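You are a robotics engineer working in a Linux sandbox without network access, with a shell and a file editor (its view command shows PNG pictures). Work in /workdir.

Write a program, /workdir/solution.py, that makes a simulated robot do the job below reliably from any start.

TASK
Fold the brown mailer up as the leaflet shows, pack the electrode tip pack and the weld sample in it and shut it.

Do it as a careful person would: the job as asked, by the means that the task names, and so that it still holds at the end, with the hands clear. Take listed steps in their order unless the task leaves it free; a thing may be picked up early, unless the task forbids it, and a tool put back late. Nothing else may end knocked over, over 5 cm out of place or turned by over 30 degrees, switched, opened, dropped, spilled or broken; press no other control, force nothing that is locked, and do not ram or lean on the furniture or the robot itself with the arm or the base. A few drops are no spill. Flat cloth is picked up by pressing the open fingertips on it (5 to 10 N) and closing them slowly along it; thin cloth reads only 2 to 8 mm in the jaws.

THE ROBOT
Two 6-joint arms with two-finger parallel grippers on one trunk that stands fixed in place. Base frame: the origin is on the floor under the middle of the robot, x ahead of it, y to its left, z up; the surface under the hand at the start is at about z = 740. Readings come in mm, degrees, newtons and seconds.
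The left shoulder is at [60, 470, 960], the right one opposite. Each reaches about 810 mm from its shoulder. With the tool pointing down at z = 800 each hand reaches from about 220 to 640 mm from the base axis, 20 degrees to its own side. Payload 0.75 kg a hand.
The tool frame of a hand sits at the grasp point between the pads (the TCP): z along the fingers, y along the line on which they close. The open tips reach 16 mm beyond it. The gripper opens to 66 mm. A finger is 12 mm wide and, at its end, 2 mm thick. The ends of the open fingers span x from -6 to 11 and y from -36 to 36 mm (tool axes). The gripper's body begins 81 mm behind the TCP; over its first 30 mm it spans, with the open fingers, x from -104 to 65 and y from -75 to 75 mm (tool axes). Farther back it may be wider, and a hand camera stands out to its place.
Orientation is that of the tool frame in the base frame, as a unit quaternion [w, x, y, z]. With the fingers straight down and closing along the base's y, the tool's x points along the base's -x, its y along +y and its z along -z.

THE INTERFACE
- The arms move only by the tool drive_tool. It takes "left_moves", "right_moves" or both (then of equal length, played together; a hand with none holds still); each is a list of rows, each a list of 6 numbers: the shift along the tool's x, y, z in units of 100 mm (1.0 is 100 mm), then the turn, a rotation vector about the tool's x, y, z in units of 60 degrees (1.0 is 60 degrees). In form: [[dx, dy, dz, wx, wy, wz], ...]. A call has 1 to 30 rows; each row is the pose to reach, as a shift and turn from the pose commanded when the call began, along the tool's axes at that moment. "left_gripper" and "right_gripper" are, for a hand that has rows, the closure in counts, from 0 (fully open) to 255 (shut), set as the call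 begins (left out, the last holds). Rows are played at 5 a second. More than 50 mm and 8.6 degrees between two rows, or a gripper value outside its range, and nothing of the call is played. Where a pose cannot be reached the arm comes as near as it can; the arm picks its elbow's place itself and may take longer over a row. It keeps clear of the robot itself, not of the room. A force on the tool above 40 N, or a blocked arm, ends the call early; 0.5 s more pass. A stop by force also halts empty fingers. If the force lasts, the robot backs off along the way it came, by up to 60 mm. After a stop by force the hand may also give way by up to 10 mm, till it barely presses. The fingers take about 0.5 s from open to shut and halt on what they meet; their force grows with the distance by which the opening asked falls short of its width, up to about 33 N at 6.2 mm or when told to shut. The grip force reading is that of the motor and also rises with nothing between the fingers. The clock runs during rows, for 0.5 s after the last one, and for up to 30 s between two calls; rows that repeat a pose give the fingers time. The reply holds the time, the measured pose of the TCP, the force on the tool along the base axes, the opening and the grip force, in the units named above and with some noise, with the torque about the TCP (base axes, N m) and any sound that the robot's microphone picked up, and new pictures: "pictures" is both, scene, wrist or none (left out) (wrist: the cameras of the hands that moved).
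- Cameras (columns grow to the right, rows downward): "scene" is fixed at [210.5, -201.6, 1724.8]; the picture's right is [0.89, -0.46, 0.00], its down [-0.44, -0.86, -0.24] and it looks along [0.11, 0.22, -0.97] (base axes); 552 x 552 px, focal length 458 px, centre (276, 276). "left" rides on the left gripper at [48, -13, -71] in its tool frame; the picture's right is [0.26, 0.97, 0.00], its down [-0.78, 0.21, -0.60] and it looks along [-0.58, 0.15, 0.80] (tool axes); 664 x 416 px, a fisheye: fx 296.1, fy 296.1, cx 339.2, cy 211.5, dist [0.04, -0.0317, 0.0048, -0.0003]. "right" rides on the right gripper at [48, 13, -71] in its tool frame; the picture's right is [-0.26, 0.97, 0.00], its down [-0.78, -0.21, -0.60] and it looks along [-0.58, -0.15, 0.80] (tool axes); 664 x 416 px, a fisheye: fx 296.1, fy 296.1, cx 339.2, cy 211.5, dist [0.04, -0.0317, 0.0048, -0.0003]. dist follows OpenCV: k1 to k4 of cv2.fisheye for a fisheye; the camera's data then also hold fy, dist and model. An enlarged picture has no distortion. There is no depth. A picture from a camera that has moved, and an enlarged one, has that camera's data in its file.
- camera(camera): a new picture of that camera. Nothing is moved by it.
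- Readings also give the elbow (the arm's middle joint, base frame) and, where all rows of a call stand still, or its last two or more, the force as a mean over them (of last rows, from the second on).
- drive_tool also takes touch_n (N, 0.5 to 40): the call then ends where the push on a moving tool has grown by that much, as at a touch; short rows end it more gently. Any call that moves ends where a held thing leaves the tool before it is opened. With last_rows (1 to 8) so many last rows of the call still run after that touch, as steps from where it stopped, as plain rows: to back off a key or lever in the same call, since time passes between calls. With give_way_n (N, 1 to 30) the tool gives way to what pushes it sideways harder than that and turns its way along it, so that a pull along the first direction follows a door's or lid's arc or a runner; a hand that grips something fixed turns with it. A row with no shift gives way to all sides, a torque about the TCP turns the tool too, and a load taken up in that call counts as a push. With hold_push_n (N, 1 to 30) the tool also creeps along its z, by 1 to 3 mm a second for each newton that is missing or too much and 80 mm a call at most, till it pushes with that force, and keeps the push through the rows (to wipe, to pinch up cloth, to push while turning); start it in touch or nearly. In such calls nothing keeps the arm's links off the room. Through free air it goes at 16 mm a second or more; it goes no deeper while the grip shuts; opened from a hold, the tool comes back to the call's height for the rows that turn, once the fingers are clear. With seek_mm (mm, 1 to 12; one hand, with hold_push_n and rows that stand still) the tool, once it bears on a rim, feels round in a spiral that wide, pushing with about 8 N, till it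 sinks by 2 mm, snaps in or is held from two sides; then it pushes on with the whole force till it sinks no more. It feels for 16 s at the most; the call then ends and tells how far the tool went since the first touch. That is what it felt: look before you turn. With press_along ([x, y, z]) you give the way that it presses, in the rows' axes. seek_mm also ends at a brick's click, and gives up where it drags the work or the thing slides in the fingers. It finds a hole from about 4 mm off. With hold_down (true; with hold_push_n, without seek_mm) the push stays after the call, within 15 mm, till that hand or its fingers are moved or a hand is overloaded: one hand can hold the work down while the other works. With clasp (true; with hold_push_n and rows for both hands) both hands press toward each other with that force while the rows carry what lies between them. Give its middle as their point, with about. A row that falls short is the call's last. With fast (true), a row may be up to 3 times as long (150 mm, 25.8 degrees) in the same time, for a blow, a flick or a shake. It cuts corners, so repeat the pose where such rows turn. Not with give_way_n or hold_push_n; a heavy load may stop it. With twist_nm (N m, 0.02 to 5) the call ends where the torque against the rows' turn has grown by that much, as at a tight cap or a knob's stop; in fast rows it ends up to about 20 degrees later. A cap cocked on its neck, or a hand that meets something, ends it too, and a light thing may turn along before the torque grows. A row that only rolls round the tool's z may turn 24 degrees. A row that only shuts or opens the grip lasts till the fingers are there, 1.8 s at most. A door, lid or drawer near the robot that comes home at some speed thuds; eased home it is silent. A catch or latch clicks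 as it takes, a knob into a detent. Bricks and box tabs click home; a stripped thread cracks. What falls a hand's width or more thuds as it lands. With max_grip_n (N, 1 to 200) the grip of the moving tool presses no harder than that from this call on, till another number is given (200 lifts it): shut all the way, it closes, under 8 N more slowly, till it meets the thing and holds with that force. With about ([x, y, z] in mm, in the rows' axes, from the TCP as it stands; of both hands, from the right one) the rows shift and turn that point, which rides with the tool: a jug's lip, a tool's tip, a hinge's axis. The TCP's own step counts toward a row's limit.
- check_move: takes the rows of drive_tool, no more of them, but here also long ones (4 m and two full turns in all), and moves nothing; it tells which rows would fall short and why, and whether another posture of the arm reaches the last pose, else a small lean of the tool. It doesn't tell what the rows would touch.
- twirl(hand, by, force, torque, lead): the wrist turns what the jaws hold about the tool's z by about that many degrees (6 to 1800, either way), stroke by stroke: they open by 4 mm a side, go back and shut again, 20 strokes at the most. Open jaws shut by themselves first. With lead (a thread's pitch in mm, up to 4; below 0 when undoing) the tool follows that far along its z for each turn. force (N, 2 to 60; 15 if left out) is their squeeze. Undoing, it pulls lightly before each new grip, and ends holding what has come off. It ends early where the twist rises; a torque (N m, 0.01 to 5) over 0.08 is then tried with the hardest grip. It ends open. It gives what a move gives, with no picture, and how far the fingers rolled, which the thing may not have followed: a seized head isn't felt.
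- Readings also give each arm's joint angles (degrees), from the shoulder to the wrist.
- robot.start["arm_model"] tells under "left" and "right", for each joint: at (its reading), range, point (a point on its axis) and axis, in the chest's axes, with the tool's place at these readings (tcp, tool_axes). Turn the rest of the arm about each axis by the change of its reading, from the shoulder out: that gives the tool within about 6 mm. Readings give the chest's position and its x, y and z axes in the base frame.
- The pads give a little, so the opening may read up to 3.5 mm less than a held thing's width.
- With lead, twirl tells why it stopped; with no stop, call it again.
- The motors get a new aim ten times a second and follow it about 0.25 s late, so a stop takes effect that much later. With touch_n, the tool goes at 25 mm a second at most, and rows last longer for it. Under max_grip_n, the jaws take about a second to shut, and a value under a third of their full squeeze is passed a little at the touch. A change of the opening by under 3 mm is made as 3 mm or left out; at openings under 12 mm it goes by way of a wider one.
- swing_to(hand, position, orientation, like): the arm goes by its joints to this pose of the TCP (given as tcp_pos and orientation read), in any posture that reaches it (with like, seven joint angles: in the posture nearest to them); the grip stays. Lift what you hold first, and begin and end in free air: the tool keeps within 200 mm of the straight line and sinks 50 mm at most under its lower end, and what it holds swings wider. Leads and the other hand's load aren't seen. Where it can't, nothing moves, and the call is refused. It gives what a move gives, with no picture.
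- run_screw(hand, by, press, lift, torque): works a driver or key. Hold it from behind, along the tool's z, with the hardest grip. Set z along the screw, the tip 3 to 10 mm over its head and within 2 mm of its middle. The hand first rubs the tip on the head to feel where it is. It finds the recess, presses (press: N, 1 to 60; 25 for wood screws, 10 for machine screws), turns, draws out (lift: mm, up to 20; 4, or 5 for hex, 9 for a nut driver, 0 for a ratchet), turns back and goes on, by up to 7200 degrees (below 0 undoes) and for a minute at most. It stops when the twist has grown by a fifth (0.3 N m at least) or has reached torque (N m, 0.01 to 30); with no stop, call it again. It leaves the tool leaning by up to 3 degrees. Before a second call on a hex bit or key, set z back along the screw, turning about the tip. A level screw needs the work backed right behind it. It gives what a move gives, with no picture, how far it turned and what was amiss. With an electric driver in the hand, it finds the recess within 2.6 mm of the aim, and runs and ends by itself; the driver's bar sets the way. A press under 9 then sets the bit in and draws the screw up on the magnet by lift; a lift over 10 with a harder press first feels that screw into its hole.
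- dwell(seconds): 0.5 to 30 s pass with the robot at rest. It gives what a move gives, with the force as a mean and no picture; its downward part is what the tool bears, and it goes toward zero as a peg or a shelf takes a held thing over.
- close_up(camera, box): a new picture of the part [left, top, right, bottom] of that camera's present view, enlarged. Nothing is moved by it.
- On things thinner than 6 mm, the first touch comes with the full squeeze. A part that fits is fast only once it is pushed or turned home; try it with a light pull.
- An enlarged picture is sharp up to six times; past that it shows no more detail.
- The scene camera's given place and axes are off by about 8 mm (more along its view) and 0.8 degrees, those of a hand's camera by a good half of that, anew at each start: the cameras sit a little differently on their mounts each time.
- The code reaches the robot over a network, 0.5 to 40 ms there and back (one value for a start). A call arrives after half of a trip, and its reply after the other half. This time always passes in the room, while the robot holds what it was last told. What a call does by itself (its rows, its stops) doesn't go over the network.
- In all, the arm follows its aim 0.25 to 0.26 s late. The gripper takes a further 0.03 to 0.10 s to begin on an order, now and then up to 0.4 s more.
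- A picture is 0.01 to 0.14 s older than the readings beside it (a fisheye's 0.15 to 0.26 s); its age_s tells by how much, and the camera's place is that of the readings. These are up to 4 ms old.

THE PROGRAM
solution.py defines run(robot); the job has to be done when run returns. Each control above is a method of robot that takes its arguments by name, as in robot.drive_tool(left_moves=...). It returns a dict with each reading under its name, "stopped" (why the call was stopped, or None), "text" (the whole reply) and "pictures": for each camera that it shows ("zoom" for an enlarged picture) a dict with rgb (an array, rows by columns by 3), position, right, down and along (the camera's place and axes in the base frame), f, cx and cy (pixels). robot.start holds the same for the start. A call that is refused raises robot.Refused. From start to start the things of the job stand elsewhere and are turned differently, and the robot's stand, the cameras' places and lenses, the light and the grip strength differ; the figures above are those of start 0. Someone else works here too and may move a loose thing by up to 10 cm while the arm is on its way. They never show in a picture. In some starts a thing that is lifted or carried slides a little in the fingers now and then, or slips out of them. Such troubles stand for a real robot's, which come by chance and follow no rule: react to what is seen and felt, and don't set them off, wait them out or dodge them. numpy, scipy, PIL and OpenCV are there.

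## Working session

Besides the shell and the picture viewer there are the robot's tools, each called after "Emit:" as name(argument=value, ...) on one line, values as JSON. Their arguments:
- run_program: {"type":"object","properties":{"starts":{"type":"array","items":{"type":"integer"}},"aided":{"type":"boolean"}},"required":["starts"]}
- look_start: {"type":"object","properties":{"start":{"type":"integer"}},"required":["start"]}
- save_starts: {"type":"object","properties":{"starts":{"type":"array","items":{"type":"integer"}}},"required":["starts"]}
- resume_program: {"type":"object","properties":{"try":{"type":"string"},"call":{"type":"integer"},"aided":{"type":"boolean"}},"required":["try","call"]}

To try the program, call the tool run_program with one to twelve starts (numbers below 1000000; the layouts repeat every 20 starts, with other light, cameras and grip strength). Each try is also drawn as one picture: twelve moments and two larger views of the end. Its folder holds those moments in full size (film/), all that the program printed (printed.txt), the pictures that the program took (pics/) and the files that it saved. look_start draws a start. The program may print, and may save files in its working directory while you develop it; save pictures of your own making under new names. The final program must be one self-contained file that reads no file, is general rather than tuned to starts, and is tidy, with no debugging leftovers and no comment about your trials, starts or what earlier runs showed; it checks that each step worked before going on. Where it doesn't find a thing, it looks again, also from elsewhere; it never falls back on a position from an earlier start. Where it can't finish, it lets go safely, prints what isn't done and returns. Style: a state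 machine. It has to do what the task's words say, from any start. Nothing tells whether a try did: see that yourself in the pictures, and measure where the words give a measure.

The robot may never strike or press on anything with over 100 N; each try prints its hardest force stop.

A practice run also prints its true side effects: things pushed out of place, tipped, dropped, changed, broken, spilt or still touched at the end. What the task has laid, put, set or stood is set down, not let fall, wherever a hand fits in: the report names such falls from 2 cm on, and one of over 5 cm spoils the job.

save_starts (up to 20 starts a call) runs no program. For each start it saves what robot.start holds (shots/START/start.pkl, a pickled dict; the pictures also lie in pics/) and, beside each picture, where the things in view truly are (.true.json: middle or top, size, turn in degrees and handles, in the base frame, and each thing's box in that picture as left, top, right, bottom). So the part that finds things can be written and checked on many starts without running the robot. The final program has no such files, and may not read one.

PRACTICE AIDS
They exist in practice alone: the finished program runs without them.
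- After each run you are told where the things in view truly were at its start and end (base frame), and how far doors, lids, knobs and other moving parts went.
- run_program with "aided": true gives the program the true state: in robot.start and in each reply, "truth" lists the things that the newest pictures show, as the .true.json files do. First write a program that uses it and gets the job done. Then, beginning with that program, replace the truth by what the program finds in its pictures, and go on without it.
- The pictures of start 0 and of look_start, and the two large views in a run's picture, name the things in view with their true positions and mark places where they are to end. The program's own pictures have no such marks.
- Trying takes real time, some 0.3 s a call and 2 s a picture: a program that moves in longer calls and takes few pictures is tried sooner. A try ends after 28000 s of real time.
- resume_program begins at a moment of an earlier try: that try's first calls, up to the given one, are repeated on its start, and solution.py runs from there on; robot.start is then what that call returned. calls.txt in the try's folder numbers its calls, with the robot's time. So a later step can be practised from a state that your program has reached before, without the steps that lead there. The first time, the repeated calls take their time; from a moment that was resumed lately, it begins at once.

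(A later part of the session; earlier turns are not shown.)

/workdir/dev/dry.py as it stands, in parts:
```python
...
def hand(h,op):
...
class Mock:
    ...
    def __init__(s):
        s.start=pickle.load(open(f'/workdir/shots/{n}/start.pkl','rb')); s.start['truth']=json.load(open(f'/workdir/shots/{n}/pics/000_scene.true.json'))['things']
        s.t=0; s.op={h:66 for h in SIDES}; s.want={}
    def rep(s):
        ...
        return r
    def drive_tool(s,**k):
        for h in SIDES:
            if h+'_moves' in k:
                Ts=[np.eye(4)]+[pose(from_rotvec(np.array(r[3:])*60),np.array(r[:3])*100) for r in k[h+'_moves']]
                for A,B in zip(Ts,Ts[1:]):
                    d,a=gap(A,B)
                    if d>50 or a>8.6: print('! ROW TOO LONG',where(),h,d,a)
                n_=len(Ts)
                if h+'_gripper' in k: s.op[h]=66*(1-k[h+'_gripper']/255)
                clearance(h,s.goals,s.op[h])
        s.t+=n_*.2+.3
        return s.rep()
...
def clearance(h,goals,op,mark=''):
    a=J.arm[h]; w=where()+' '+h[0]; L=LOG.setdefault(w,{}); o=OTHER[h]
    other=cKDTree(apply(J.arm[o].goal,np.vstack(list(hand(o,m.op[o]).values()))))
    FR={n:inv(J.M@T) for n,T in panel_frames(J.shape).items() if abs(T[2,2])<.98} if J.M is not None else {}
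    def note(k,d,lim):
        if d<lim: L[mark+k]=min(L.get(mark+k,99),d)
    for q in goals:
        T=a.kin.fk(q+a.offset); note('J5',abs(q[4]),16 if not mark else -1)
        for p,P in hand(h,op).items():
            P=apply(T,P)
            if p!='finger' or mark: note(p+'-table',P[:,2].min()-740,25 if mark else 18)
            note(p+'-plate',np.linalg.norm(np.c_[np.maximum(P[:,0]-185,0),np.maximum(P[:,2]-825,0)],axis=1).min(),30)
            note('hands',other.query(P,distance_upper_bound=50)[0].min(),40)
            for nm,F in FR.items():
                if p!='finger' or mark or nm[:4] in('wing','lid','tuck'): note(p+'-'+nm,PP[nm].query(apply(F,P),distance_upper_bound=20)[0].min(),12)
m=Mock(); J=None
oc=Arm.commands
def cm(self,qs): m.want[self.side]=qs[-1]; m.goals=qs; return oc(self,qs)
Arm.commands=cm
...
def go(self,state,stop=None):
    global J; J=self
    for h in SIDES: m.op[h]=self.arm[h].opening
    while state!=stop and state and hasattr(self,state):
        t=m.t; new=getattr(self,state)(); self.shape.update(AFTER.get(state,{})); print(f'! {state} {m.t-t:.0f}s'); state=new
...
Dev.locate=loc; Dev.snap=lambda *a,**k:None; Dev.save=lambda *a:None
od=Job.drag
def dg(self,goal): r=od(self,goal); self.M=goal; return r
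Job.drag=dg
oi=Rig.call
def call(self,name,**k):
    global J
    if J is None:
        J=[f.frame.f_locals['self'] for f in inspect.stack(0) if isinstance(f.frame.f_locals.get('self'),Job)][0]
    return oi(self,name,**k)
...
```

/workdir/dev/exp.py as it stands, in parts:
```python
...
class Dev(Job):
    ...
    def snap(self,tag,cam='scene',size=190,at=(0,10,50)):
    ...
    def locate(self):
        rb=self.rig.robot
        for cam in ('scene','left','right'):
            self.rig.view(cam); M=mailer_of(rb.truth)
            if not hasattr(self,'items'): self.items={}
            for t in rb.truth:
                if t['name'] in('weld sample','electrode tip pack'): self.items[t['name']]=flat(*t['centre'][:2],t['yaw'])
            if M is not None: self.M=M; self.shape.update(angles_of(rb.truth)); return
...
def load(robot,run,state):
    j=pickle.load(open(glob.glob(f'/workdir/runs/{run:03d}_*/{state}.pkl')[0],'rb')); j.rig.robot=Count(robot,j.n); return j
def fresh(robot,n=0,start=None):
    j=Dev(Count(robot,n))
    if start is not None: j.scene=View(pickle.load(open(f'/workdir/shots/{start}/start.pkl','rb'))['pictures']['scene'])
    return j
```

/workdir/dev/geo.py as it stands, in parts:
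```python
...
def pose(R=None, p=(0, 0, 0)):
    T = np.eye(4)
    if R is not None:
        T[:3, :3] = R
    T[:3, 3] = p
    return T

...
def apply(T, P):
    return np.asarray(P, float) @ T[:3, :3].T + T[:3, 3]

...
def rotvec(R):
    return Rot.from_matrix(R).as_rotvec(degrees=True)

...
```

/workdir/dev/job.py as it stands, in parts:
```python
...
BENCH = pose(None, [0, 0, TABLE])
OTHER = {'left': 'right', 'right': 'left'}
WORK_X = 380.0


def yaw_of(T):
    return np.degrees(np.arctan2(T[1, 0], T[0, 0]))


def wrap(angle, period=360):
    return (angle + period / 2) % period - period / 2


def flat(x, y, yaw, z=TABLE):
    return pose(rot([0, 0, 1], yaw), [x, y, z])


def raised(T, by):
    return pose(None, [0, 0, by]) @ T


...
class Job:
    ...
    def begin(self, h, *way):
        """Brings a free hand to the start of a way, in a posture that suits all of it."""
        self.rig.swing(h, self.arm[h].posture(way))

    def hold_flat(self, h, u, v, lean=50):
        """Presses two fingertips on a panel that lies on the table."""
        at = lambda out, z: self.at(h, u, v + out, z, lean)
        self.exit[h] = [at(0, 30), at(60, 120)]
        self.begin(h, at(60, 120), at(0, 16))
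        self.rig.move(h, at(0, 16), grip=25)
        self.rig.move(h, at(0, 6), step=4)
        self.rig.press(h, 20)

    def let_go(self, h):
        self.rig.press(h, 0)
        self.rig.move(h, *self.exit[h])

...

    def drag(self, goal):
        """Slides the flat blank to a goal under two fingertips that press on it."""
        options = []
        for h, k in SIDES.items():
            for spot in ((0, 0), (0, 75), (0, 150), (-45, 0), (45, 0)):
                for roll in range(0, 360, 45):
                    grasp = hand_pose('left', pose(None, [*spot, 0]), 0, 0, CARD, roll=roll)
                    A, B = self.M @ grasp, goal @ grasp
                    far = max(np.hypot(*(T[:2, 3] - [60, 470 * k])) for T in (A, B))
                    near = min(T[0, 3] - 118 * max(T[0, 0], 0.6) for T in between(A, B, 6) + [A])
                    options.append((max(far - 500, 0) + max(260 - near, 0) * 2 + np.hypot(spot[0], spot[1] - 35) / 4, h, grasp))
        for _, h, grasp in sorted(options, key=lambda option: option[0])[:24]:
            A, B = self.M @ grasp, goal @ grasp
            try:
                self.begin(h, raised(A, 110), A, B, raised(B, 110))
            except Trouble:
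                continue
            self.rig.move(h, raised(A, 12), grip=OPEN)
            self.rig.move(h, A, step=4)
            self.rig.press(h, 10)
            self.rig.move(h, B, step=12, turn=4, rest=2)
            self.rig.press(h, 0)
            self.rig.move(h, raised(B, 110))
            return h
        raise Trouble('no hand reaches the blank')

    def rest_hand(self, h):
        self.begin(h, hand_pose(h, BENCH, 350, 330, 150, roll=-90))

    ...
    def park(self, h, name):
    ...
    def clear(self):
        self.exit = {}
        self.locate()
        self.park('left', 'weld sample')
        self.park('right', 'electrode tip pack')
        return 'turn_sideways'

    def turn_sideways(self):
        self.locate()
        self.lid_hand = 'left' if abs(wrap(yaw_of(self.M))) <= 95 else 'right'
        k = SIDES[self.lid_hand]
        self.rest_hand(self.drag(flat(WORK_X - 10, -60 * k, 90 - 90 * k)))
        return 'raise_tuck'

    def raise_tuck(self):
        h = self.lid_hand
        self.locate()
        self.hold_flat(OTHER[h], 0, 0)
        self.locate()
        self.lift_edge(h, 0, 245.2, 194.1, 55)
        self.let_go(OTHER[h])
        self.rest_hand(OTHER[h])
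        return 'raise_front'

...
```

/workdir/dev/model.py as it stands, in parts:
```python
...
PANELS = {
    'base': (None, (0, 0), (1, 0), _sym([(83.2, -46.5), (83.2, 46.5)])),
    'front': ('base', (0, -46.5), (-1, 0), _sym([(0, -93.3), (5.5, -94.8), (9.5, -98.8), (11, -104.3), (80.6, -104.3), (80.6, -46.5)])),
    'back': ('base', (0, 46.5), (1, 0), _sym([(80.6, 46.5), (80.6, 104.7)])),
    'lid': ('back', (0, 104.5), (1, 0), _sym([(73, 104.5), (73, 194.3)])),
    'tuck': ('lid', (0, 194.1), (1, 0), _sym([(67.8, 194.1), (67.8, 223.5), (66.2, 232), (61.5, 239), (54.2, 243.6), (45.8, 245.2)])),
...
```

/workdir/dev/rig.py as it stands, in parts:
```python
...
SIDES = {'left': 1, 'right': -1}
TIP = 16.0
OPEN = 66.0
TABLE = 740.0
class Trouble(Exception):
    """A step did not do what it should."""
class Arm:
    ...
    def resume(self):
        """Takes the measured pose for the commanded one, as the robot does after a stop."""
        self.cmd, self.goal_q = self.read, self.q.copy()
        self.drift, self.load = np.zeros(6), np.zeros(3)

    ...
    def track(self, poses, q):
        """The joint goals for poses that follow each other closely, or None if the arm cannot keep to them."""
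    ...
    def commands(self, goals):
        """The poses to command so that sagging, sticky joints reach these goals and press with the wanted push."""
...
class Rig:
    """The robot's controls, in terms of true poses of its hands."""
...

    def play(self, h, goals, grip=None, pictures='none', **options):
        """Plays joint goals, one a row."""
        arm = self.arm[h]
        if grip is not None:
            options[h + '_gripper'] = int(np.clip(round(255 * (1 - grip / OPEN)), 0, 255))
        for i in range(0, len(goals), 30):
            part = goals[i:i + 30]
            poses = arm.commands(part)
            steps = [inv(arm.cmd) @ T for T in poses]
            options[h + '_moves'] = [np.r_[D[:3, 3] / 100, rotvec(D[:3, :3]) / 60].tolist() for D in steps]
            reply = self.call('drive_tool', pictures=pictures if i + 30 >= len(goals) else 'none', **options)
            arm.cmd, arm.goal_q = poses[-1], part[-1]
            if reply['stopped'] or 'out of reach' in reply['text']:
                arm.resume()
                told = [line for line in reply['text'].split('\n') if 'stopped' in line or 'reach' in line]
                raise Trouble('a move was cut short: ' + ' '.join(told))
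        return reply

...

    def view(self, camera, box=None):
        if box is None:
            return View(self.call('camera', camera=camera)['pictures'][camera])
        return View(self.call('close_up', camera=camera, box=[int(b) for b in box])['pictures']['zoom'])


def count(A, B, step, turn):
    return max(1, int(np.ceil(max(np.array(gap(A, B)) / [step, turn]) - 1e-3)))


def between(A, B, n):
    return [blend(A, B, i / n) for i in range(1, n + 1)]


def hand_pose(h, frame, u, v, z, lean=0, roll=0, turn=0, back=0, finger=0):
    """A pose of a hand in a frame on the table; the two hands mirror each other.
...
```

```bash
cd /workdir; python3 - <<'E'
import json
for n in range(20):
    t=json.load(open(f'shots/{n}/pics/000_scene.true.json'))['things']
    d={x['name']:x for x in t}
    f=lambda k: (str([int(v) for v in d[k]['centre'][:2]])+f"{d[k]['yaw']:.0f}") if k in d else '-'
    print(n,f('brown mailer'),f('weld sample'),f('electrode tip pack'),[ (k,d[k]['centre']) for k in d if not k.startswith(('brown','weld','elec'))])
E
```

```text
0 [438, 52]-159 [363, 298]-150 [382, -266]-143 []
1 [335, -42]-93 [484, 195]118 [312, -290]-22 []
2 [363, 127]38 [440, 329]46 [400, -275]-136 []
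3 [336, -30]-12 [392, 254]14 [292, -233]71 []
4 [433, 127]-34 [353, 367]144 [249, -223]-62 []
5 [295, 46]32 [404, 325]-52 [230, -263]-20 []
6 [439, 70]-24 [322, 284]-125 [306, -263]-79 []
7 [368, -54]-72 [415, 208]-59 [318, -338]52 []
8 [381, 1]-121 [481, 359]69 [359, -276]-173 []
9 [415, -40]49 [364, 338]158 [441, -331]-23 []
10 [340, -81]-173 [327, 190]-128 [325, -380]165 []
11 [454, -147]-135 [371, 121]-140 [405, -434]-163 []
12 [414, -108]-29 [519, 236]34 [336, -269]140 []
13 [366, 210]-146 [418, 428]-150 [414, -87]-7 []
14 [361, -31]-25 [493, 258]-154 [344, -313]-14 []
15 [380, -81]-122 [339, 205]117 [370, -326]176 []
16 [330, 90]-170 [362, 414]175 [297, -230]-178 []
17 [346, -14]38 [359, 239]-53 [290, -347]172 []
18 [366, 131]-77 [496, 355]-111 [379, -223]161 []
19 [380, 157]-113 [371, 424]120 [461, -301]-13 []
```

View /workdir/view/maps.png

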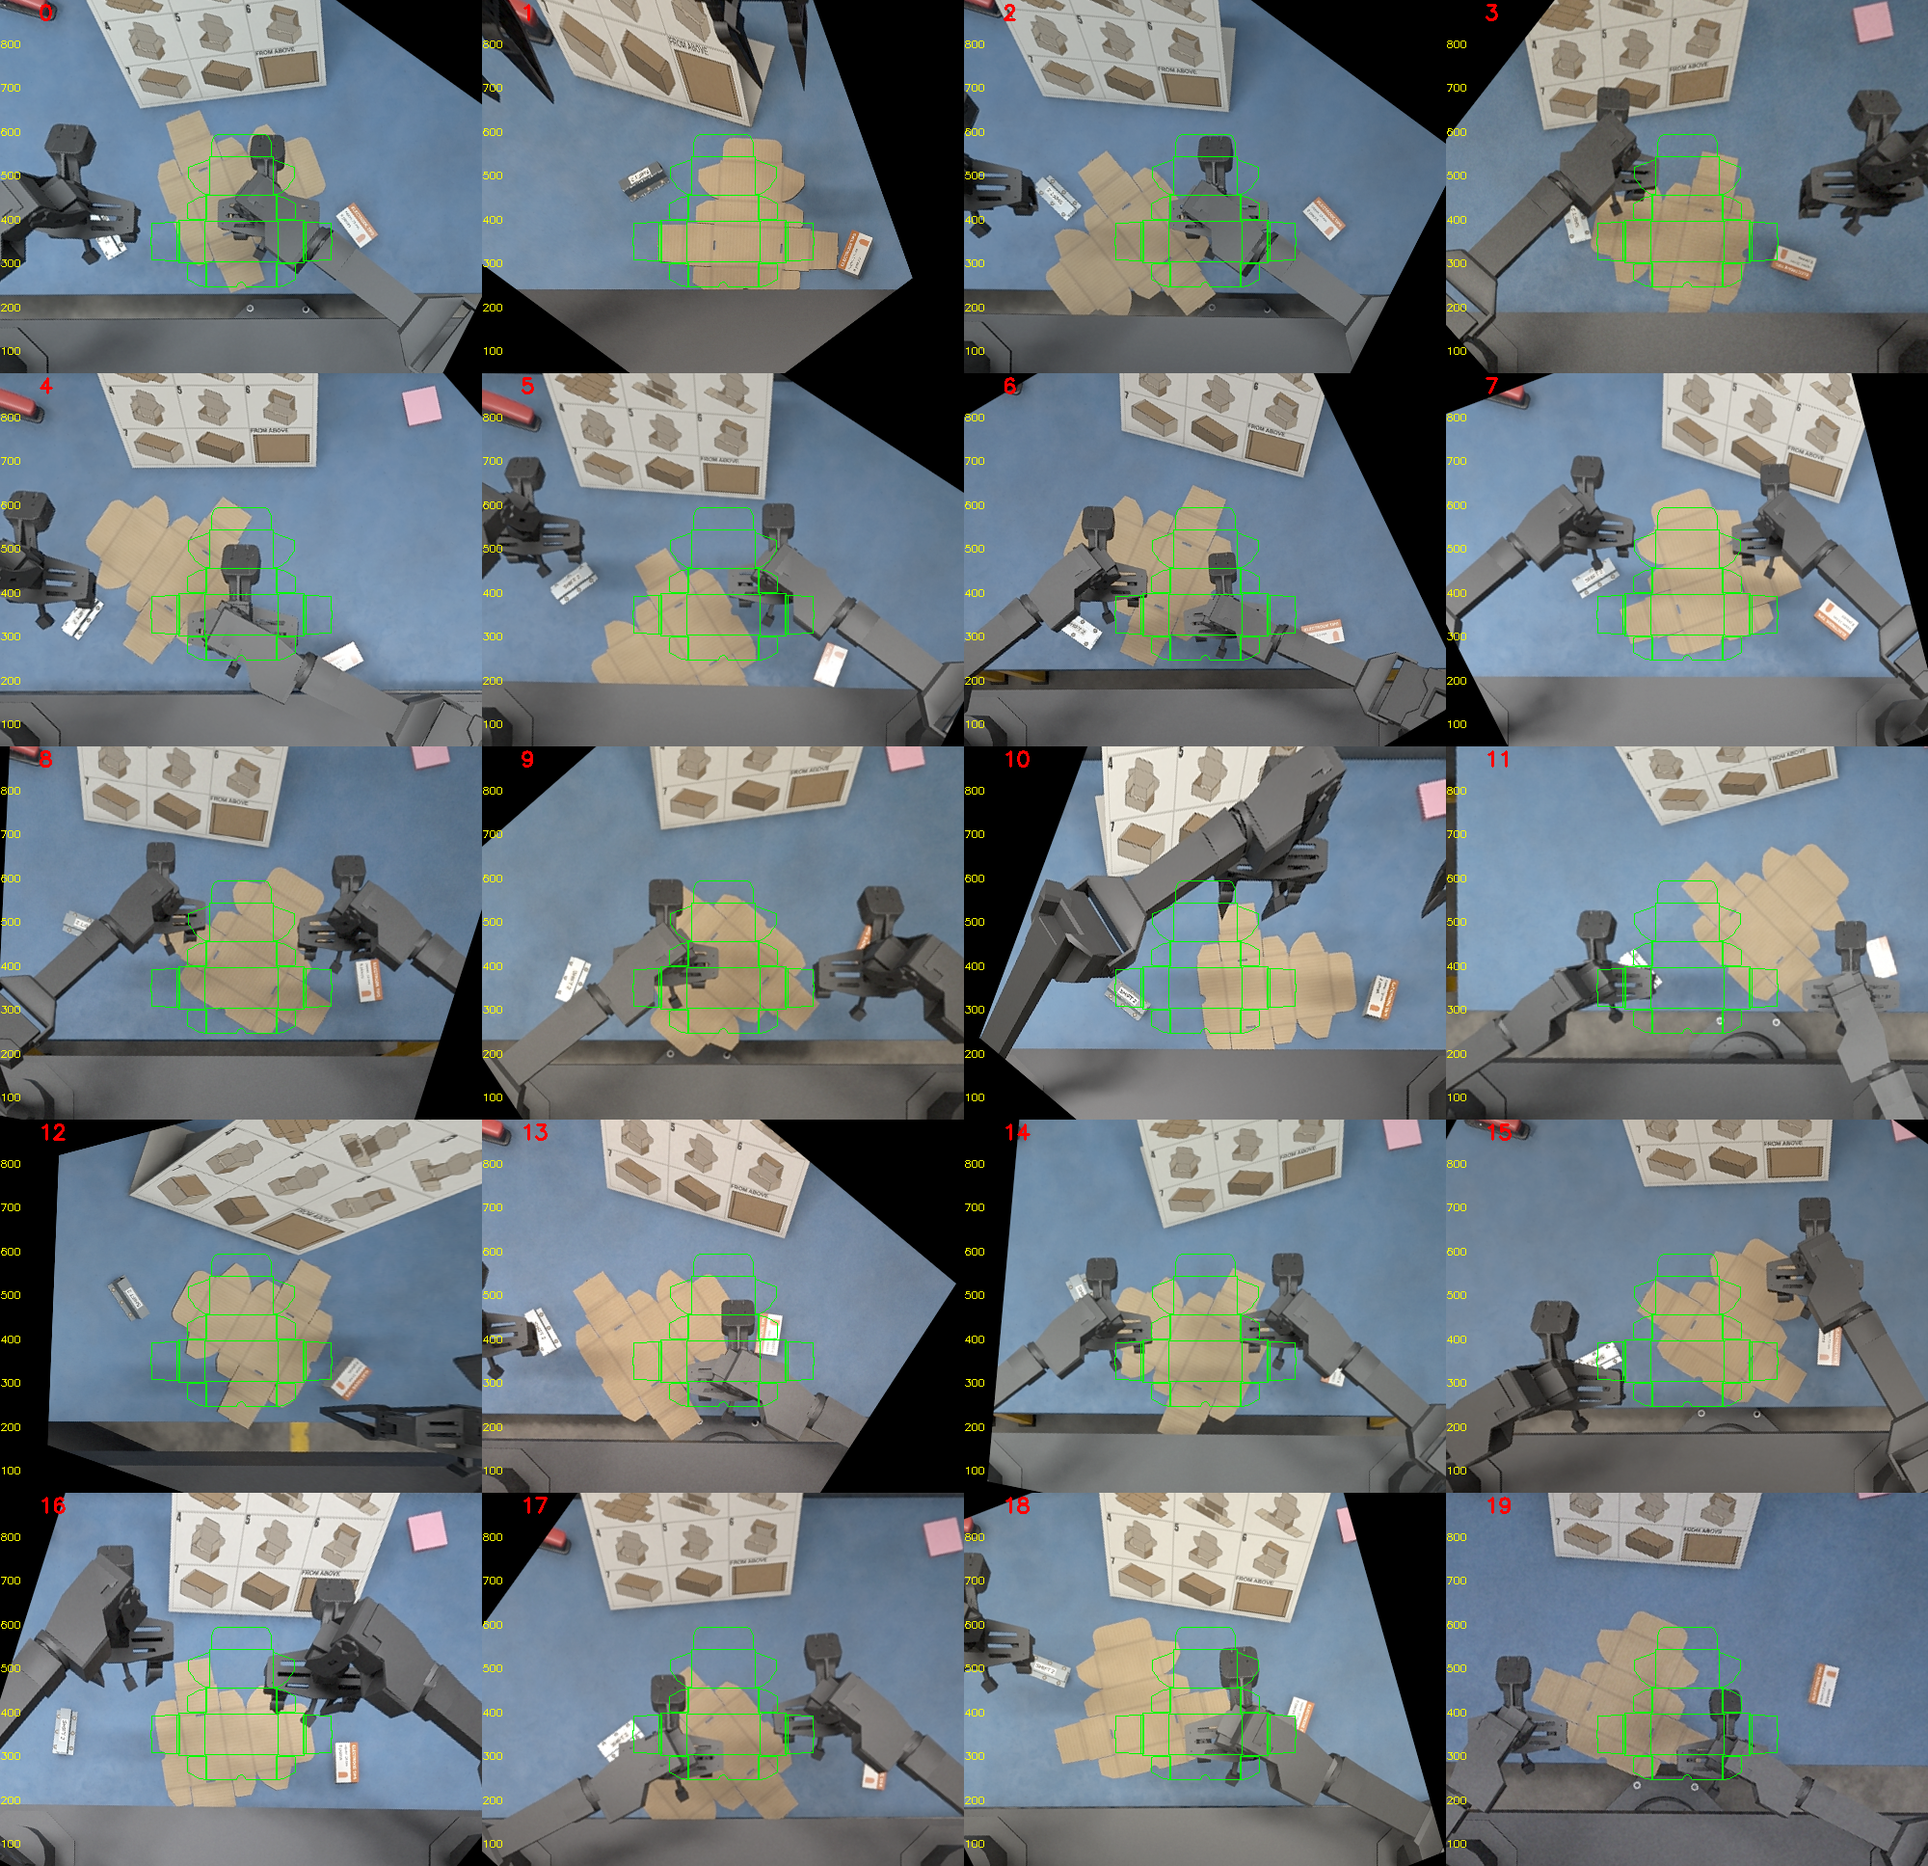

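```bash
cd /workdir; python3 - <<'E'
p='dev/rig.py'; s=open(p).read()
a=s.index("    def play(self"); b=s.index("    def view(self")
s=s[:a]+'''    def play(self, goals, grip=None, pictures='none', **options):
        """Plays the joint goals of one or both hands, one a row."""
        rows = max(map(len, goals.values()))
        for i in range(0, rows, 30):
            for h, qs in goals.items():
                arm = self.arm[h]
                poses = arm.commands(qs[i:i + 30])
                steps = [inv(arm.cmd) @ T for T in poses]
                options[h + '_moves'] = [np.r_[D[:3, 3] / 100, rotvec(D[:3, :3]) / 60].tolist() for D in steps]
                if grip is not None:
                    options[h + '_gripper'] = int(np.clip(round(255 * (1 - grip / OPEN)), 0, 255))
                arm.cmd, arm.goal_q = poses[-1], qs[i:i + 30][-1]
            reply = self.call('drive_tool', pictures=pictures if i + 30 >= rows else 'none', **options)
            if reply['stopped'] or 'out of reach' in reply['text']:
                for h in goals:
                    self.arm[h].resume()
                told = [line for line in reply['text'].split('\\n') if 'stopped' in line or 'reach' in line]
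                raise Trouble('a move was cut short: ' + ' '.join(told))
        return reply

    def together(self, ways, step=22.0, turn=5.0, rest=0, **options):
        """Takes hands along straight lines through their poses; step and turn are the most per row, rest adds rows that stand still."""
        legs = {h: list(zip([self.arm[h].goal, *way], way)) for h, way in ways.items()}
        counts = np.max([[count(A, B, step, turn) for A, B in pairs] for pairs in legs.values()], axis=0)
        goals = {}
        for h, pairs in legs.items():
            arm = self.arm[h]
            qs = arm.track([T for (A, B), n in zip(pairs, counts) for T in between(A, B, n)], arm.goal_q)
            if qs is None:
                raise Trouble(f'the {h} hand cannot reach {ways[h][-1][:3, 3].round()}')
            qs = qs or [arm.goal_q]
            goals[h] = qs + qs[-1:] * rest
        return self.play(goals, **options)

    def move(self, h, *way, **options):
        return self.together({h: way}, **options)

    def press(self, newtons, *hands):
        """Makes hands press down where they stand, or with 0 stop pressing."""
        for h in hands:
            self.arm[h].push = np.array([0, 0, -newtons], float)
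        self.together({h: [] for h in hands}, rest=int(max(np.abs(self.arm[h].push - self.arm[h].load).max() for h in hands) / 5))

'''+s[b:]
open(p,'w').write(s)

p='dev/job.py'; s=open(p).read()
s=s.replace("self.rig.press(h, 20)","self.rig.press(20, h)").replace("self.rig.press(h, 0)","self.rig.press(0, h)")
a=s.index("    def drag(self"); b=s.index("    def rest_hand")
s=s[:a]+'''    def slide(self, goal):
        """Slides the flat blank toward a goal under both hands, as far as they reach in one stroke."""
        path = [self.M, *between(self.M, goal, count(self.M, goal, 12, 5))]
        farthest = lambda T: apply(T, CORNERS)[:, 0].max()
        room = max(farthest(self.M), 585)
        path = [pose(None, [min(room - farthest(T), 0), 0, 0]) @ T for T in path]
        tracks = np.array([apply(T, SPOTS) for T in path]) - [0, 0, TABLE]
        for n in range(len(path), 1, -1):
            x, y = tracks[:n, :, 0], tracks[:n, :, 1]
            strain = {h: (np.maximum(np.hypot(x - 60, y - 470 * k) - 520, 0) + 4 * np.maximum(310 - x, x - 480).clip(0)).max(0)
                      for h, k in SIDES.items()}
            apart = (y[:, :, None] - y[:, None, :]).min(0)
            cost = strain['left'][:, None] + strain['right'] + np.abs(apart - 170)
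            cost[(apart < 100) | (strain['left'][:, None] > 150) | (strain['right'] > 150)] = np.inf
            if np.isfinite(cost.min()):
                break
        else:
            raise Trouble('the hands do not reach the blank')
        spots = dict(zip(SIDES, np.unravel_index(cost.argmin(), cost.shape)))
        ways = {h: [hand_pose(h, BENCH, p[0], SIDES[h] * p[1], 6, 40) for p in tracks[:n, i]] for h, i in spots.items()}
        for h, way in ways.items():
            self.begin(h, raised(way[0], 90), *way)
        self.rig.together({h: [raised(way[0], 12)] for h, way in ways.items()}, grip=0)
        self.rig.together({h: way[:1] for h, way in ways.items()}, step=4)
        self.rig.press(10, *SIDES)
        self.rig.together({h: way[1:] for h, way in ways.items()}, rest=2)
        self.rig.press(0, *SIDES)
        self.rig.together({h: [raised(way[-1], 90)] for h, way in ways.items()})
        self.M = path[n - 1]

'''+s[b:]
a=s.index("        self.locate()\n        self.lid_hand"); b=s.index("    def raise_tuck")
s=s[:a]+'''        self.locate()
        self.lid_hand = 'left' if abs(wrap(yaw_of(self.M))) <= 95 else 'right'
        k = SIDES[self.lid_hand]
        goal = flat(WORK_X - 10, -60 * k, 90 - 90 * k)
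        for _ in range(5):
            self.slide(goal)
            self.locate()
            if np.all(np.array(gap(self.M, goal)) < [18, 7]):
                return 'raise_tuck'
        raise Trouble('the blank does not follow the hands')

'''+s[b:]
s=s.replace("WORK_X = 380.0\n","""WORK_X = 380.0
CORNERS = np.array([(x, y, 0) for *_, outline in PANELS.values() for x, y in outline])
SPOTS = np.array([(x, y, 0) for x in (-180, -115, -55, 0, 55, 115, 180) for y in (-25, 0, 25)]
                 + [(x, y, 0) for x in (-50, 0, 50) for y in (-72, 75, 125, 170, 215)])
""")
open(p,'w').write(s)

p='dev/dry.py'; s=open(p).read()
s=s.replace("""od=Job.drag
def dg(self,goal): r=od(self,goal); self.M=goal; return r
Job.drag=dg
""","")
s=s.replace("clearance(h,s.goals,s.op[h])","clearance(h,s.goals[h],s.op[h])").replace("m.goals=qs;","m.goals[self.side]=qs;").replace("s.want={}","s.want={}; s.goals={}")
s=s.replace("    other=cKDTree(apply(J.arm[o].goal,np.vstack(list(hand(o,m.op[o]).values()))))\n","    other=cKDTree(np.vstack(list(hand(o,m.op[o]).values())))\n")
s=s.replace("    for q in goals:\n","    for i,q in enumerate(goals):\n        To=inv(J.arm[o].kin.fk(m.goals[o][i]+J.arm[o].offset) if m.both and not mark else J.arm[o].goal)\n")
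s=s.replace("other.query(P,","other.query(apply(To,P),").replace("    def drive_tool(s,**k):\n","    def drive_tool(s,**k):\n        s.both='left_moves' in k and 'right_moves' in k\n").replace("s.goals={}","s.goals={}; s.both=False")
open(p,'w').write(s)
E
cat > solution.py <<'E'
import sys; sys.path.insert(0,'/workdir/dev')
from exp import *
def run(robot):
    j=fresh(robot,0,1); j.exit={}
    for h in SIDES: j.rest_hand(h)
    j.go('turn_sideways','raise_tuck')
E
cd dev; for n in $(seq 0 19); do echo -n "$n "; python3 dry.py $n 2>&1 | tail -3 | tr '\n' ' '; echo; done
```

```text
0 ! turn_sideways 15s 
1 ! turn_sideways 17s 
2 ! turn_sideways 16s 
3 ! turn_sideways 14s 
4 ! turn_sideways 16s 
5 ! turn_sideways 15s 
6 ! turn_sideways 16s 
7 ! turn_sideways 16s 
8 ! turn_sideways 16s 
9 ! turn_sideways 15s 
10 ! turn_sideways 16s 
11 ! turn_sideways 17s 
12 ! turn_sideways 15s 
13 ! turn_sideways 16s 
14 ! turn_sideways 14s 
15 ! turn_sideways 15s 
16 ! turn_sideways 14s 
17 ! turn_sideways 15s 
18 ! turn_sideways 16s 
19 ! turn_sideways 16s 
```

```bash
cd /workdir; cat > solution.py <<'E'
import sys; sys.path.insert(0,'/workdir/dev')
from exp import *
def run(robot):
    j=load(robot,15,'turn_sideways'); j.locate(); j.park('right','electrode tip pack')
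    j.go('turn_sideways')
E
```

```text
(no output)
```

Emit:
resume_program(try="015_start1", call=18, aided=true)

```text
start 1: the program crashed; ended at 146 s after 83 calls; force stops 1, the hardest at 40 N; side effects: lab mailer is still touched; picture: runs/016_start1/film.png
truly, at the start (base frame, mm): brown mailer middle [335.0, -42.0, 741.0], turned -93.0 degrees; electrode tip pack middle [312.0, -290.0, 748.0], turned -22.0 degrees; brown mailer inside top [339.0, -42.0, 743.0], turned -93.0 degrees; weld sample middle [484.0, 195.0, 748.0], turned 118.0 degrees; brown mailer right back ear middle [404.0, -145.0, 741.0], turned to 0.0 degrees (shut 90.0, open 0.0); brown mailer right inner wall middle [327.0, -218.0, 741.0], turned to -0.0 degrees (shut 90.0, open 0.0); brown mailer right wall top middle [328.0, -187.0, 741.0], turned to -0.0 degrees (shut 90.0, open 0.0); brown mailer right lid wing middle [480.0, -142.0, 741.0], turned to 0.0 degrees (shut 90.0, open 0.0); brown mailer right outer wall middle [330.0, -154.0, 741.0], turned to -0.0 degrees (shut 90.0, open 0.0); brown mailer back wall middle [411.0, -45.0, 741.0], turned to -0.0 degrees (shut 90.0, open 0.0); brown mailer lid middle [484.0, -49.0, 741.0], turned to -0.0 degrees (shut 90.0, open 0.0); brown mailer right front ear middle [257.0, -138.0, 741.0], turned to -0.0 degrees (shut 90.0, open 0.0); brown mailer tuck flap middle [554.0, -52.0, 741.0], turned to -0.0 degrees (shut 90.0, open 0.0); brown mailer left front ear middle [266.0, 61.0, 741.0], turned to -0.0 degrees (shut 90.0, open 0.0); brown mailer left outer wall middle [340.0, 71.0, 741.0], turned to -0.0 degrees (shut 90.0, open 0.0); brown mailer left wall top middle [342.0, 103.0, 741.0], turned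 to -0.0 degrees (shut 90.0, open 0.0)
truly, at the end (base frame, mm): brown mailer middle [370.0, -65.0, 742.0], turned -7.0 degrees; electrode tip pack middle [402.0, -347.0, 748.0], turned -90.0 degrees; brown mailer inside top [370.0, -61.0, 743.0], turned -7.0 degrees; weld sample middle [399.0, 348.0, 748.0], turned 90.0 degrees; brown mailer back wall middle [378.0, 10.0, 742.0], turned to 0.9 degrees (shut 90.0, open 0.0); brown mailer right back ear middle [478.0, -3.0, 742.0], turned to 0.6 degrees (shut 90.0, open 0.0); brown mailer front wall middle [361.0, -140.0, 742.0], turned to 0.2 degrees (shut 90.0, open 0.0); brown mailer right outer wall middle [481.0, -78.0, 742.0], turned to 0.9 degrees (shut 90.0, open 0.0); brown mailer lid middle [387.0, 83.0, 744.0], turned to 0.6 degrees (shut 90.0, open 0.0); brown mailer right front ear middle [460.0, -150.0, 742.0], turned to 0.3 degrees (shut 90.0, open 0.0); brown mailer right lid wing middle [479.0, 72.0, 744.0], turned to 0.4 degrees (shut 90.0, open 0.0); brown mailer left back ear middle [279.0, 20.0, 742.0], turned to 0.4 degrees (shut 90.0, open 0.0); brown mailer right wall top middle [513.0, -82.0, 742.0], turned to -0.1 degrees (shut 90.0, open 0.0); brown mailer left outer wall middle [258.0, -52.0, 742.0], turned to 0.5 degrees (shut 90.0, open 0.0); brown mailer left front ear middle [262.0, -127.0, 742.0], turned to 0.0 degrees (shut 90.0, open 0.0); brown mailer left lid wing middle [295.0, 94.0, 744.0], turned to 0.1 degrees (shut 90.0, open 0.0)
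truly, parts that move: brown mailer right back ear turns from 90 (shut) to 0 (open) degrees: 0 at the start, 0 to 0.6 on the way, 0.6 at the end; brown mailer right inner wall turns from 90 (shut) to 0 (open) degrees: -0 at the start, -0 to -0 on the way, -0 at the end; brown mailer right wall top turns from 90 (shut) to 0 (open) degrees: -0 at the start, -0.1 to -0 on the way, -0.1 at the end; brown mailer right lid wing turns from 90 (shut) to 0 (open) degrees: 0 at the start, 0 to 0.4 on the way, 0.4 at the end; brown mailer right outer wall turns from 90 (shut) to 0 (open) degrees: -0 at the start, -0 to 1.5 on the way, 0.9 at the end; brown mailer back wall turns from 90 (shut) to 0 (open) degrees: -0 at the start, -0 to 7.1 on the way, 0.9 at the end; brown mailer lid turns from 90 (shut) to 0 (open) degrees: -0 at the start, -0 to 7.9 on the way, 0.6 at the end; brown mailer right front ear turns from 90 (shut) to 0 (open) degrees: -0 at the start, -0 to 0.3 on the way, 0.3 at the end
[73 100s] after turn_sideways [369.0, -62.0, 742.0] -7 t0
SAVED raise_tuck call 73
[89 126s] after raise_tuck [368.0, -67.0, 742.0] -8 t0
SAVED raise_front call 89
Traceback (most recent call last):
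  File "solution.py", line 5, in run
    j.go('turn_sideways')
    ~~~~^^^^^^^^^^^^^^^^^
  File "/workdir/dev/exp.py", line 63, in go
    new=getattr(self,state)(); self.snap('after '+state); state=new; self.save(state)
  File "/workdir/dev/job.py", line 196, in raise_front
    self.lift_edge(h, 28, 104.3, 46.5, 55)
    ~~~~~~~~~~~~~~^^^^^^^^^^^^^^^^^^^^^^^^
  File "/workdir/dev/job.py", line 82, in lift_edge
    self.rig.move(h, *away)
    ~~~~~~~~~~~~~^^^^^^^^^^
  File "/workdir/dev/rig.py", line 164, in move
    return self.together({h: way}, **options)
           ~~~~~~~~~~~~~^^^^^^^^^^^^^^^^^^^^^
  File "/workdir/dev/rig.py", line 161, in together
    return self.play(goals, **options)
           ~~~~~~~~~^^^^^^^^^^^^^^^^^^
  File "/workdir/dev/rig.py", line 146, in play
    raise Trouble('a move was cut short: ' + ' '.join(told))
rig.Trouble: a move was cut short: stopped in row 4 (left hand): the force on the tool passed its limit at 40 N (the readings are from after the stop); the commanded pose is now the measured one
```

View /workdir/runs/016_start1/film.png

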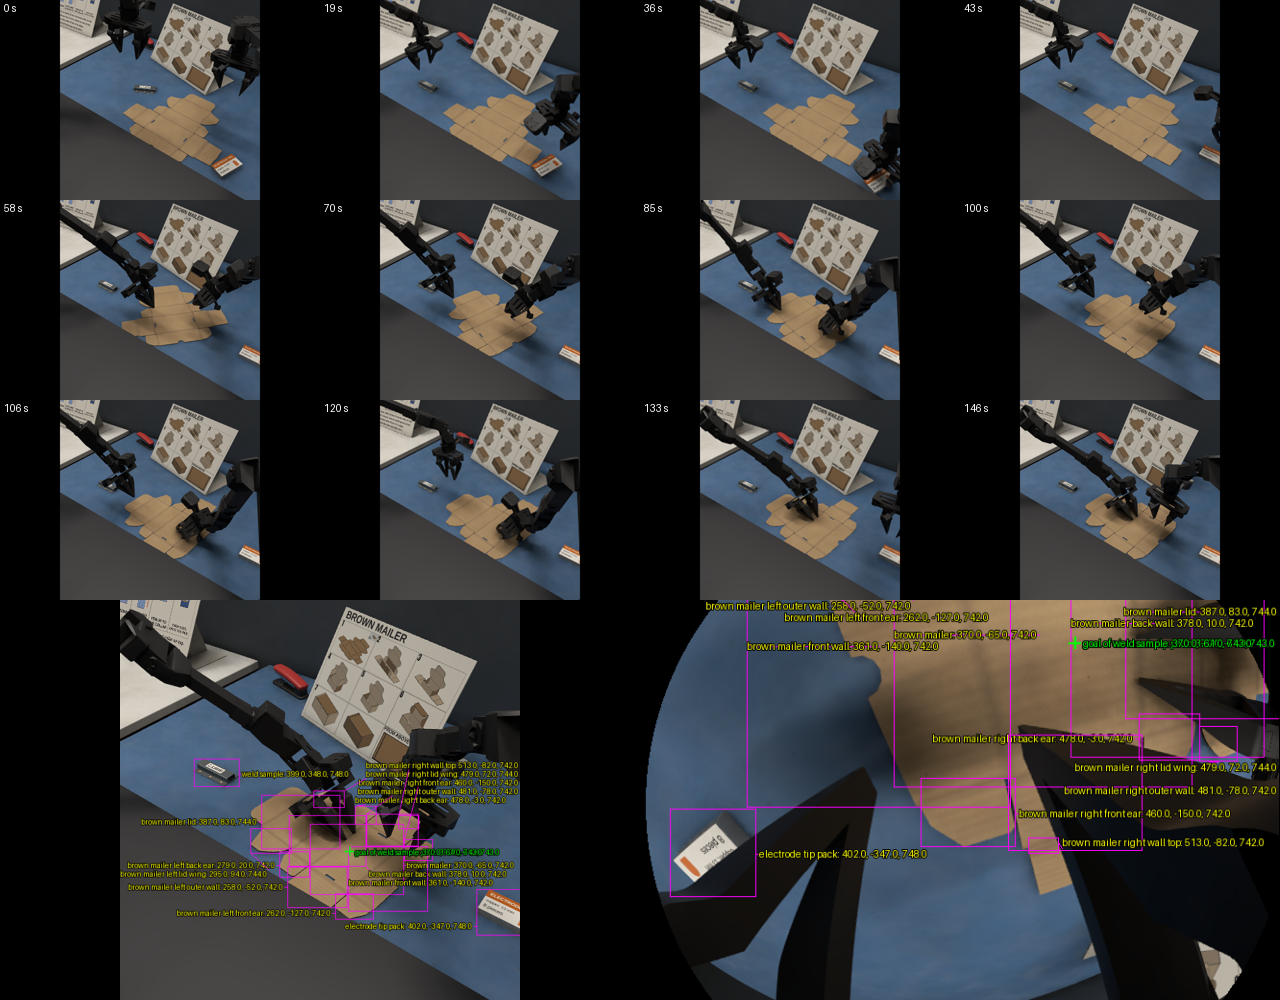

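```bash
cd /workdir; grep -n "def entry" -A28 old/exp.py | head -60; cat runs/013_start1/solution.py | head -60
```

```text
import sys; sys.path.insert(0,'/workdir/dev')
from exp import *
def run(robot):
    g=load(robot,12,'end'); M=g.M
    B=[160,200,460,500]
    W=lambda x,y,z: apply(M,[x,y,z])
    R=g.arm['right']; L=g.arm['left']
    def low(x,z,pitch=70): return hand_pose(W(x,0,z),-93,pitch,90)
    def arc(a,r=44,pitch=70,off=3): 
        a=np.radians(a); return low(-148.1-r*np.cos(a)-off*np.sin(a),1.3+r*np.sin(a)-off*np.cos(a),pitch)
    g.move(left=low(-215,70),grip={'left':0}); g.move(left=[low(-215,20,50),arc(30,pitch=50)])
    for a in (90,110,130,150,170):
        g.move(left=[arc(b,pitch=min(80,max(50,b-20))) for b in range(40 if a==90 else 50,a+1,10)],step=10,hold=1); print(tip(g,'left',M),L.force); snap(g,f'at {a}',B)
        g.move(left=[arc(b,pitch=min(80,max(50,b-20))) for b in range(a,30,-10)],step=14); snap(g,f'after {a}',B)
    g.call('dwell',seconds=20); snap(g,f'20 s later',B)
    save(g,'end')
```

```bash
cd /workdir; cat runs/012_start1/solution.py | head -40; cat >> dev/exp.py <<'E'
def trace(j,*hands,pics=None):
    """Prints tip place in the work frame and force after every move."""
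    op=Rig.play
    def play(self,goals,**k):
        try: return op(self,goals,**k)
        finally:
            F=inv(j.M@pose(rot([0,0,1],-90*round(yaw_of(j.M)/90)))); out=[]
            for h in hands:
                a=self.arm[h]; p=apply(F@a.T,[0,0,TIP]); out.append(f"{h[0]} {p.round().astype(int)} e{(p-apply(F@a.goal,[0,0,TIP])).round().astype(int)} F{a.force.round().astype(int)} o{a.opening:.0f}")
            print(self.robot.n,*out)
            if pics and self.robot.n>=pics[0] and any(h in goals for h in pics[1]):
                for c in pics[2]: j.snap(str(self.robot.n),*c)
    Rig.play=play
E
cat > solution.py <<'E'
import sys; sys.path.insert(0,'/workdir/dev')
from exp import *
def run(robot):
    j=load(robot,16,'raise_tuck'); trace(j,'left','right',pics=(83,['left'],[('left',),('scene',70,(0,230,10))]))
    j.go('raise_tuck','raise_front')
E
```

```text
import sys; sys.path.insert(0,'/workdir/dev')
from exp import *
def run(robot):
    g=load(robot,9,'held'); M=g.M
    B=[160,200,460,500]
    W=lambda x,y,z: apply(M,[x,y,z])
    R=g.arm['right']; L=g.arm['left']
    def low(x,y,z,pitch=84,op=66):
        T=hand_pose(W(x,y,z),-93,pitch,90); s=np.sign(T[2,1]); T[:3,3]+=T[:3,1]*s*op/2; return T
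    def lt():
        T=L.T; s=np.sign(T[2,1]); return apply(inv(M),apply(T,[0,-s*L.opening/2,TIP]))
    def pr(t): print(t,lt(),L.force,L.opening,g.reply['left_grip_force'])
    g.move(left=[low(-211,25,30),low(-211,25,8)],grip={'left':66})
    g.move(left=[low(-211,25,-1.5)],step=3,hold=1); pr('down')
    r=56.5-8
    arc=lambda a,r=r: low(-148.1-r*np.cos(np.radians(a)),25,-1.5+r*np.sin(np.radians(a))*1.05)
    g.move(left=arc(0),step=2,hold=1); pr('pre')
    g.move(left=[arc(a) for a in range(5,31,5)],step=2.5); pr(30); snap(g,'30',cam='left'); snap(g,'30',B)
    g.move(left=[arc(a) for a in range(35,76,5)],step=3); pr(75); snap(g,'75',cam='left'); snap(g,'75',B)
    g.move(left=low(-190,25,75)); snap(g,'rel',B)
    g.call('dwell',seconds=10); snap(g,'rel+10',B)
    save(g,'end')
```

Emit:
resume_program(try="016_start1", call=73, aided=true)

```text
start 1: the program crashed; ended at 119 s after 15 calls; force stops 1, the hardest at 40 N; side effects: lab mailer is still touched; picture: runs/017_start1/film.png
truly, at the start (base frame, mm): brown mailer middle [335.0, -42.0, 741.0], turned -93.0 degrees; electrode tip pack middle [312.0, -290.0, 748.0], turned -22.0 degrees; brown mailer inside top [339.0, -42.0, 743.0], turned -93.0 degrees; weld sample middle [484.0, 195.0, 748.0], turned 118.0 degrees; brown mailer right back ear middle [404.0, -145.0, 741.0], turned to 0.0 degrees (shut 90.0, open 0.0); brown mailer right inner wall middle [327.0, -218.0, 741.0], turned to -0.0 degrees (shut 90.0, open 0.0); brown mailer right wall top middle [328.0, -187.0, 741.0], turned to -0.0 degrees (shut 90.0, open 0.0); brown mailer right lid wing middle [480.0, -142.0, 741.0], turned to 0.0 degrees (shut 90.0, open 0.0); brown mailer right outer wall middle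 [330.0, -154.0, 741.0], turned to -0.0 degrees (shut 90.0, open 0.0); brown mailer back wall middle [411.0, -45.0, 741.0], turned to -0.0 degrees (shut 90.0, open 0.0); brown mailer lid middle [484.0, -49.0, 741.0], turned to -0.0 degrees (shut 90.0, open 0.0); brown mailer right front ear middle [257.0, -138.0, 741.0], turned to -0.0 degrees (shut 90.0, open 0.0); brown mailer tuck flap middle [554.0, -52.0, 741.0], turned to -0.0 degrees (shut 90.0, open 0.0); brown mailer left front ear middle [266.0, 61.0, 741.0], turned to -0.0 degrees (shut 90.0, open 0.0); brown mailer left outer wall middle [340.0, 71.0, 741.0], turned to -0.0 degrees (shut 90.0, open 0.0); brown mailer left wall top middle [342.0, 103.0, 741.0], turned to -0.0 degrees (shut 90.0, open 0.0)
truly, at the end (base frame, mm): brown mailer middle [368.0, -69.0, 741.0], turned -8.0 degrees; electrode tip pack middle [402.0, -347.0, 748.0], turned -90.0 degrees; brown mailer inside top [369.0, -65.0, 743.0], turned -8.0 degrees; weld sample middle [399.0, 348.0, 748.0], turned 90.0 degrees; brown mailer tuck flap middle [398.0, 148.0, 742.0], turned to 1.1 degrees (shut 90.0, open 0.0); brown mailer front wall middle [358.0, -144.0, 742.0], turned to 0.4 degrees (shut 90.0, open 0.0); brown mailer back wall middle [378.0, 6.0, 741.0], turned to -0.0 degrees (shut 90.0, open 0.0); brown mailer lid middle [388.0, 79.0, 742.0], turned to 0.1 degrees (shut 90.0, open 0.0); brown mailer right outer wall middle [480.0, -84.0, 742.0], turned to 0.1 degrees (shut 90.0, open 0.0); brown mailer left outer wall middle [257.0, -54.0, 742.0], turned to 0.6 degrees (shut 90.0, open 0.0); brown mailer right front ear middle [457.0, -156.0, 742.0], turned to 0.3 degrees (shut 90.0, open 0.0); brown mailer left front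 ear middle [259.0, -129.0, 742.0], turned to 0.1 degrees (shut 90.0, open 0.0); brown mailer right lid wing middle [480.0, 66.0, 742.0], turned to 0.4 degrees (shut 90.0, open 0.0); brown mailer right back ear middle [477.0, -9.0, 742.0], turned to 0.6 degrees (shut 90.0, open 0.0); brown mailer left back ear middle [279.0, 18.0, 742.0], turned to 0.5 degrees (shut 90.0, open 0.0); brown mailer left lid wing middle [296.0, 91.0, 742.0], turned to 0.1 degrees (shut 90.0, open 0.0)
truly, parts that move: brown mailer right back ear turns from 90 (shut) to 0 (open) degrees: 0 at the start, 0 to 0.6 on the way, 0.6 at the end; brown mailer right inner wall turns from 90 (shut) to 0 (open) degrees: -0 at the start, -0 to -0 on the way, -0 at the end; brown mailer right wall top turns from 90 (shut) to 0 (open) degrees: -0 at the start, -0.1 to -0 on the way, -0.1 at the end; brown mailer right lid wing turns from 90 (shut) to 0 (open) degrees: 0 at the start, 0 to 0.4 on the way, 0.4 at the end; brown mailer right outer wall turns from 90 (shut) to 0 (open) degrees: -0 at the start, -0 to 0.1 on the way, 0.1 at the end; brown mailer back wall turns from 90 (shut) to 0 (open) degrees: -0 at the start, -0.1 to -0 on the way, -0 at the end; brown mailer lid turns from 90 (shut) to 0 (open) degrees: -0 at the start, -0 to 0.1 on the way, 0.1 at the end; brown mailer right front ear turns from 90 (shut) to 0 (open) degrees: -0 at the start, -0 to 0.3 on the way, 0.3 at the end
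76 l [-65 163 101] e[ 3 -3  5] F[ 2 -2 -6] o0 r [ 2  0 15] e[ 2  0 -1] F[-5 -7  5] o25
77 l [-65 162 102] e[ 3 -3  6] F[ 2 -1 -5] o0 r [2 4 9] e[2 4 3] F[-6 -5  8] o25
78 l [-65 162 102] e[ 4 -3  6] F[ 2 -1 -4] o0 r [0 1 8] e[0 1 2] F[ 8  6 25] o25
81 l [ -1 229  12] e[-1  2 -2] F[ 3 -3  4] o46 r [0 0 8] e[0 0 2] F[ 4  4 26] o25
82 l [  1 226   3] e[ 1 -2  2] F[-10   9   6] o46 r [0 0 8] e[0 0 2] F[ 4  3 25] o25
83 l [  3 222   3] e[3 8 1] F[-13  19  12] o48 r [-1  0  8] e[-1  0  2] F[ 3  4 26] o25
[84 113s] 83 [369.0, -62.0, 741.0] -7 t0
[85 113s] 84 [369.0, -62.0, 741.0] -7 t0
86 l [  8 213  34] e[0 0 0] F[-1  0  0] o46 r [ 0 -1  9] e[0 0 3] F[2 1 0] o25
[87 118s] 86 [368.0, -69.0, 741.0] -8 t0
[88 118s] 87 [368.0, -69.0, 741.0] -8 t0
Traceback (most recent call last):
  File "solution.py", line 5, in run
    j.go('raise_tuck','raise_front')
    ~~~~^^^^^^^^^^^^^^^^^^^^^^^^^^^^
  File "/workdir/dev/exp.py", line 63, in go
    new=getattr(self,state)(); self.snap('after '+state); state=new; self.save(state)
  File "/workdir/dev/job.py", line 186, in raise_tuck
    self.lift_edge(h, 0, 245.2, 194.1, 55)
    ~~~~~~~~~~~~~~^^^^^^^^^^^^^^^^^^^^^^^^
  File "/workdir/dev/job.py", line 81, in lift_edge
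    self.rig.move(h, *arc[1:], step=3)
    ~~~~~~~~~~~~~^^^^^^^^^^^^^^^^^^^^^
  File "/workdir/dev/rig.py", line 164, in move
    return self.together({h: way}, **options)
           ~~~~~~~~~~~~~^^^^^^^^^^^^^^^^^^^^^
  File "/workdir/dev/rig.py", line 161, in together
    return self.play(goals, **options)
           ~~~~~~~~~^^^^^^^^^^^^^^^^^^
  File "/workdir/dev/exp.py", line 74, in play
    try: return op(self,goals,**k)
                ~~^^^^^^^^^^^^^^^^
  File "/workdir/dev/rig.py", line 146, in play
    raise Trouble('a move was cut short: ' + ' '.join(told))
rig.Trouble: a move was cut short: stopped in row 22 (right hand): the force on the tool passed its limit at 40 N (the readings are from after the stop); the commanded pose is now the measured one
```

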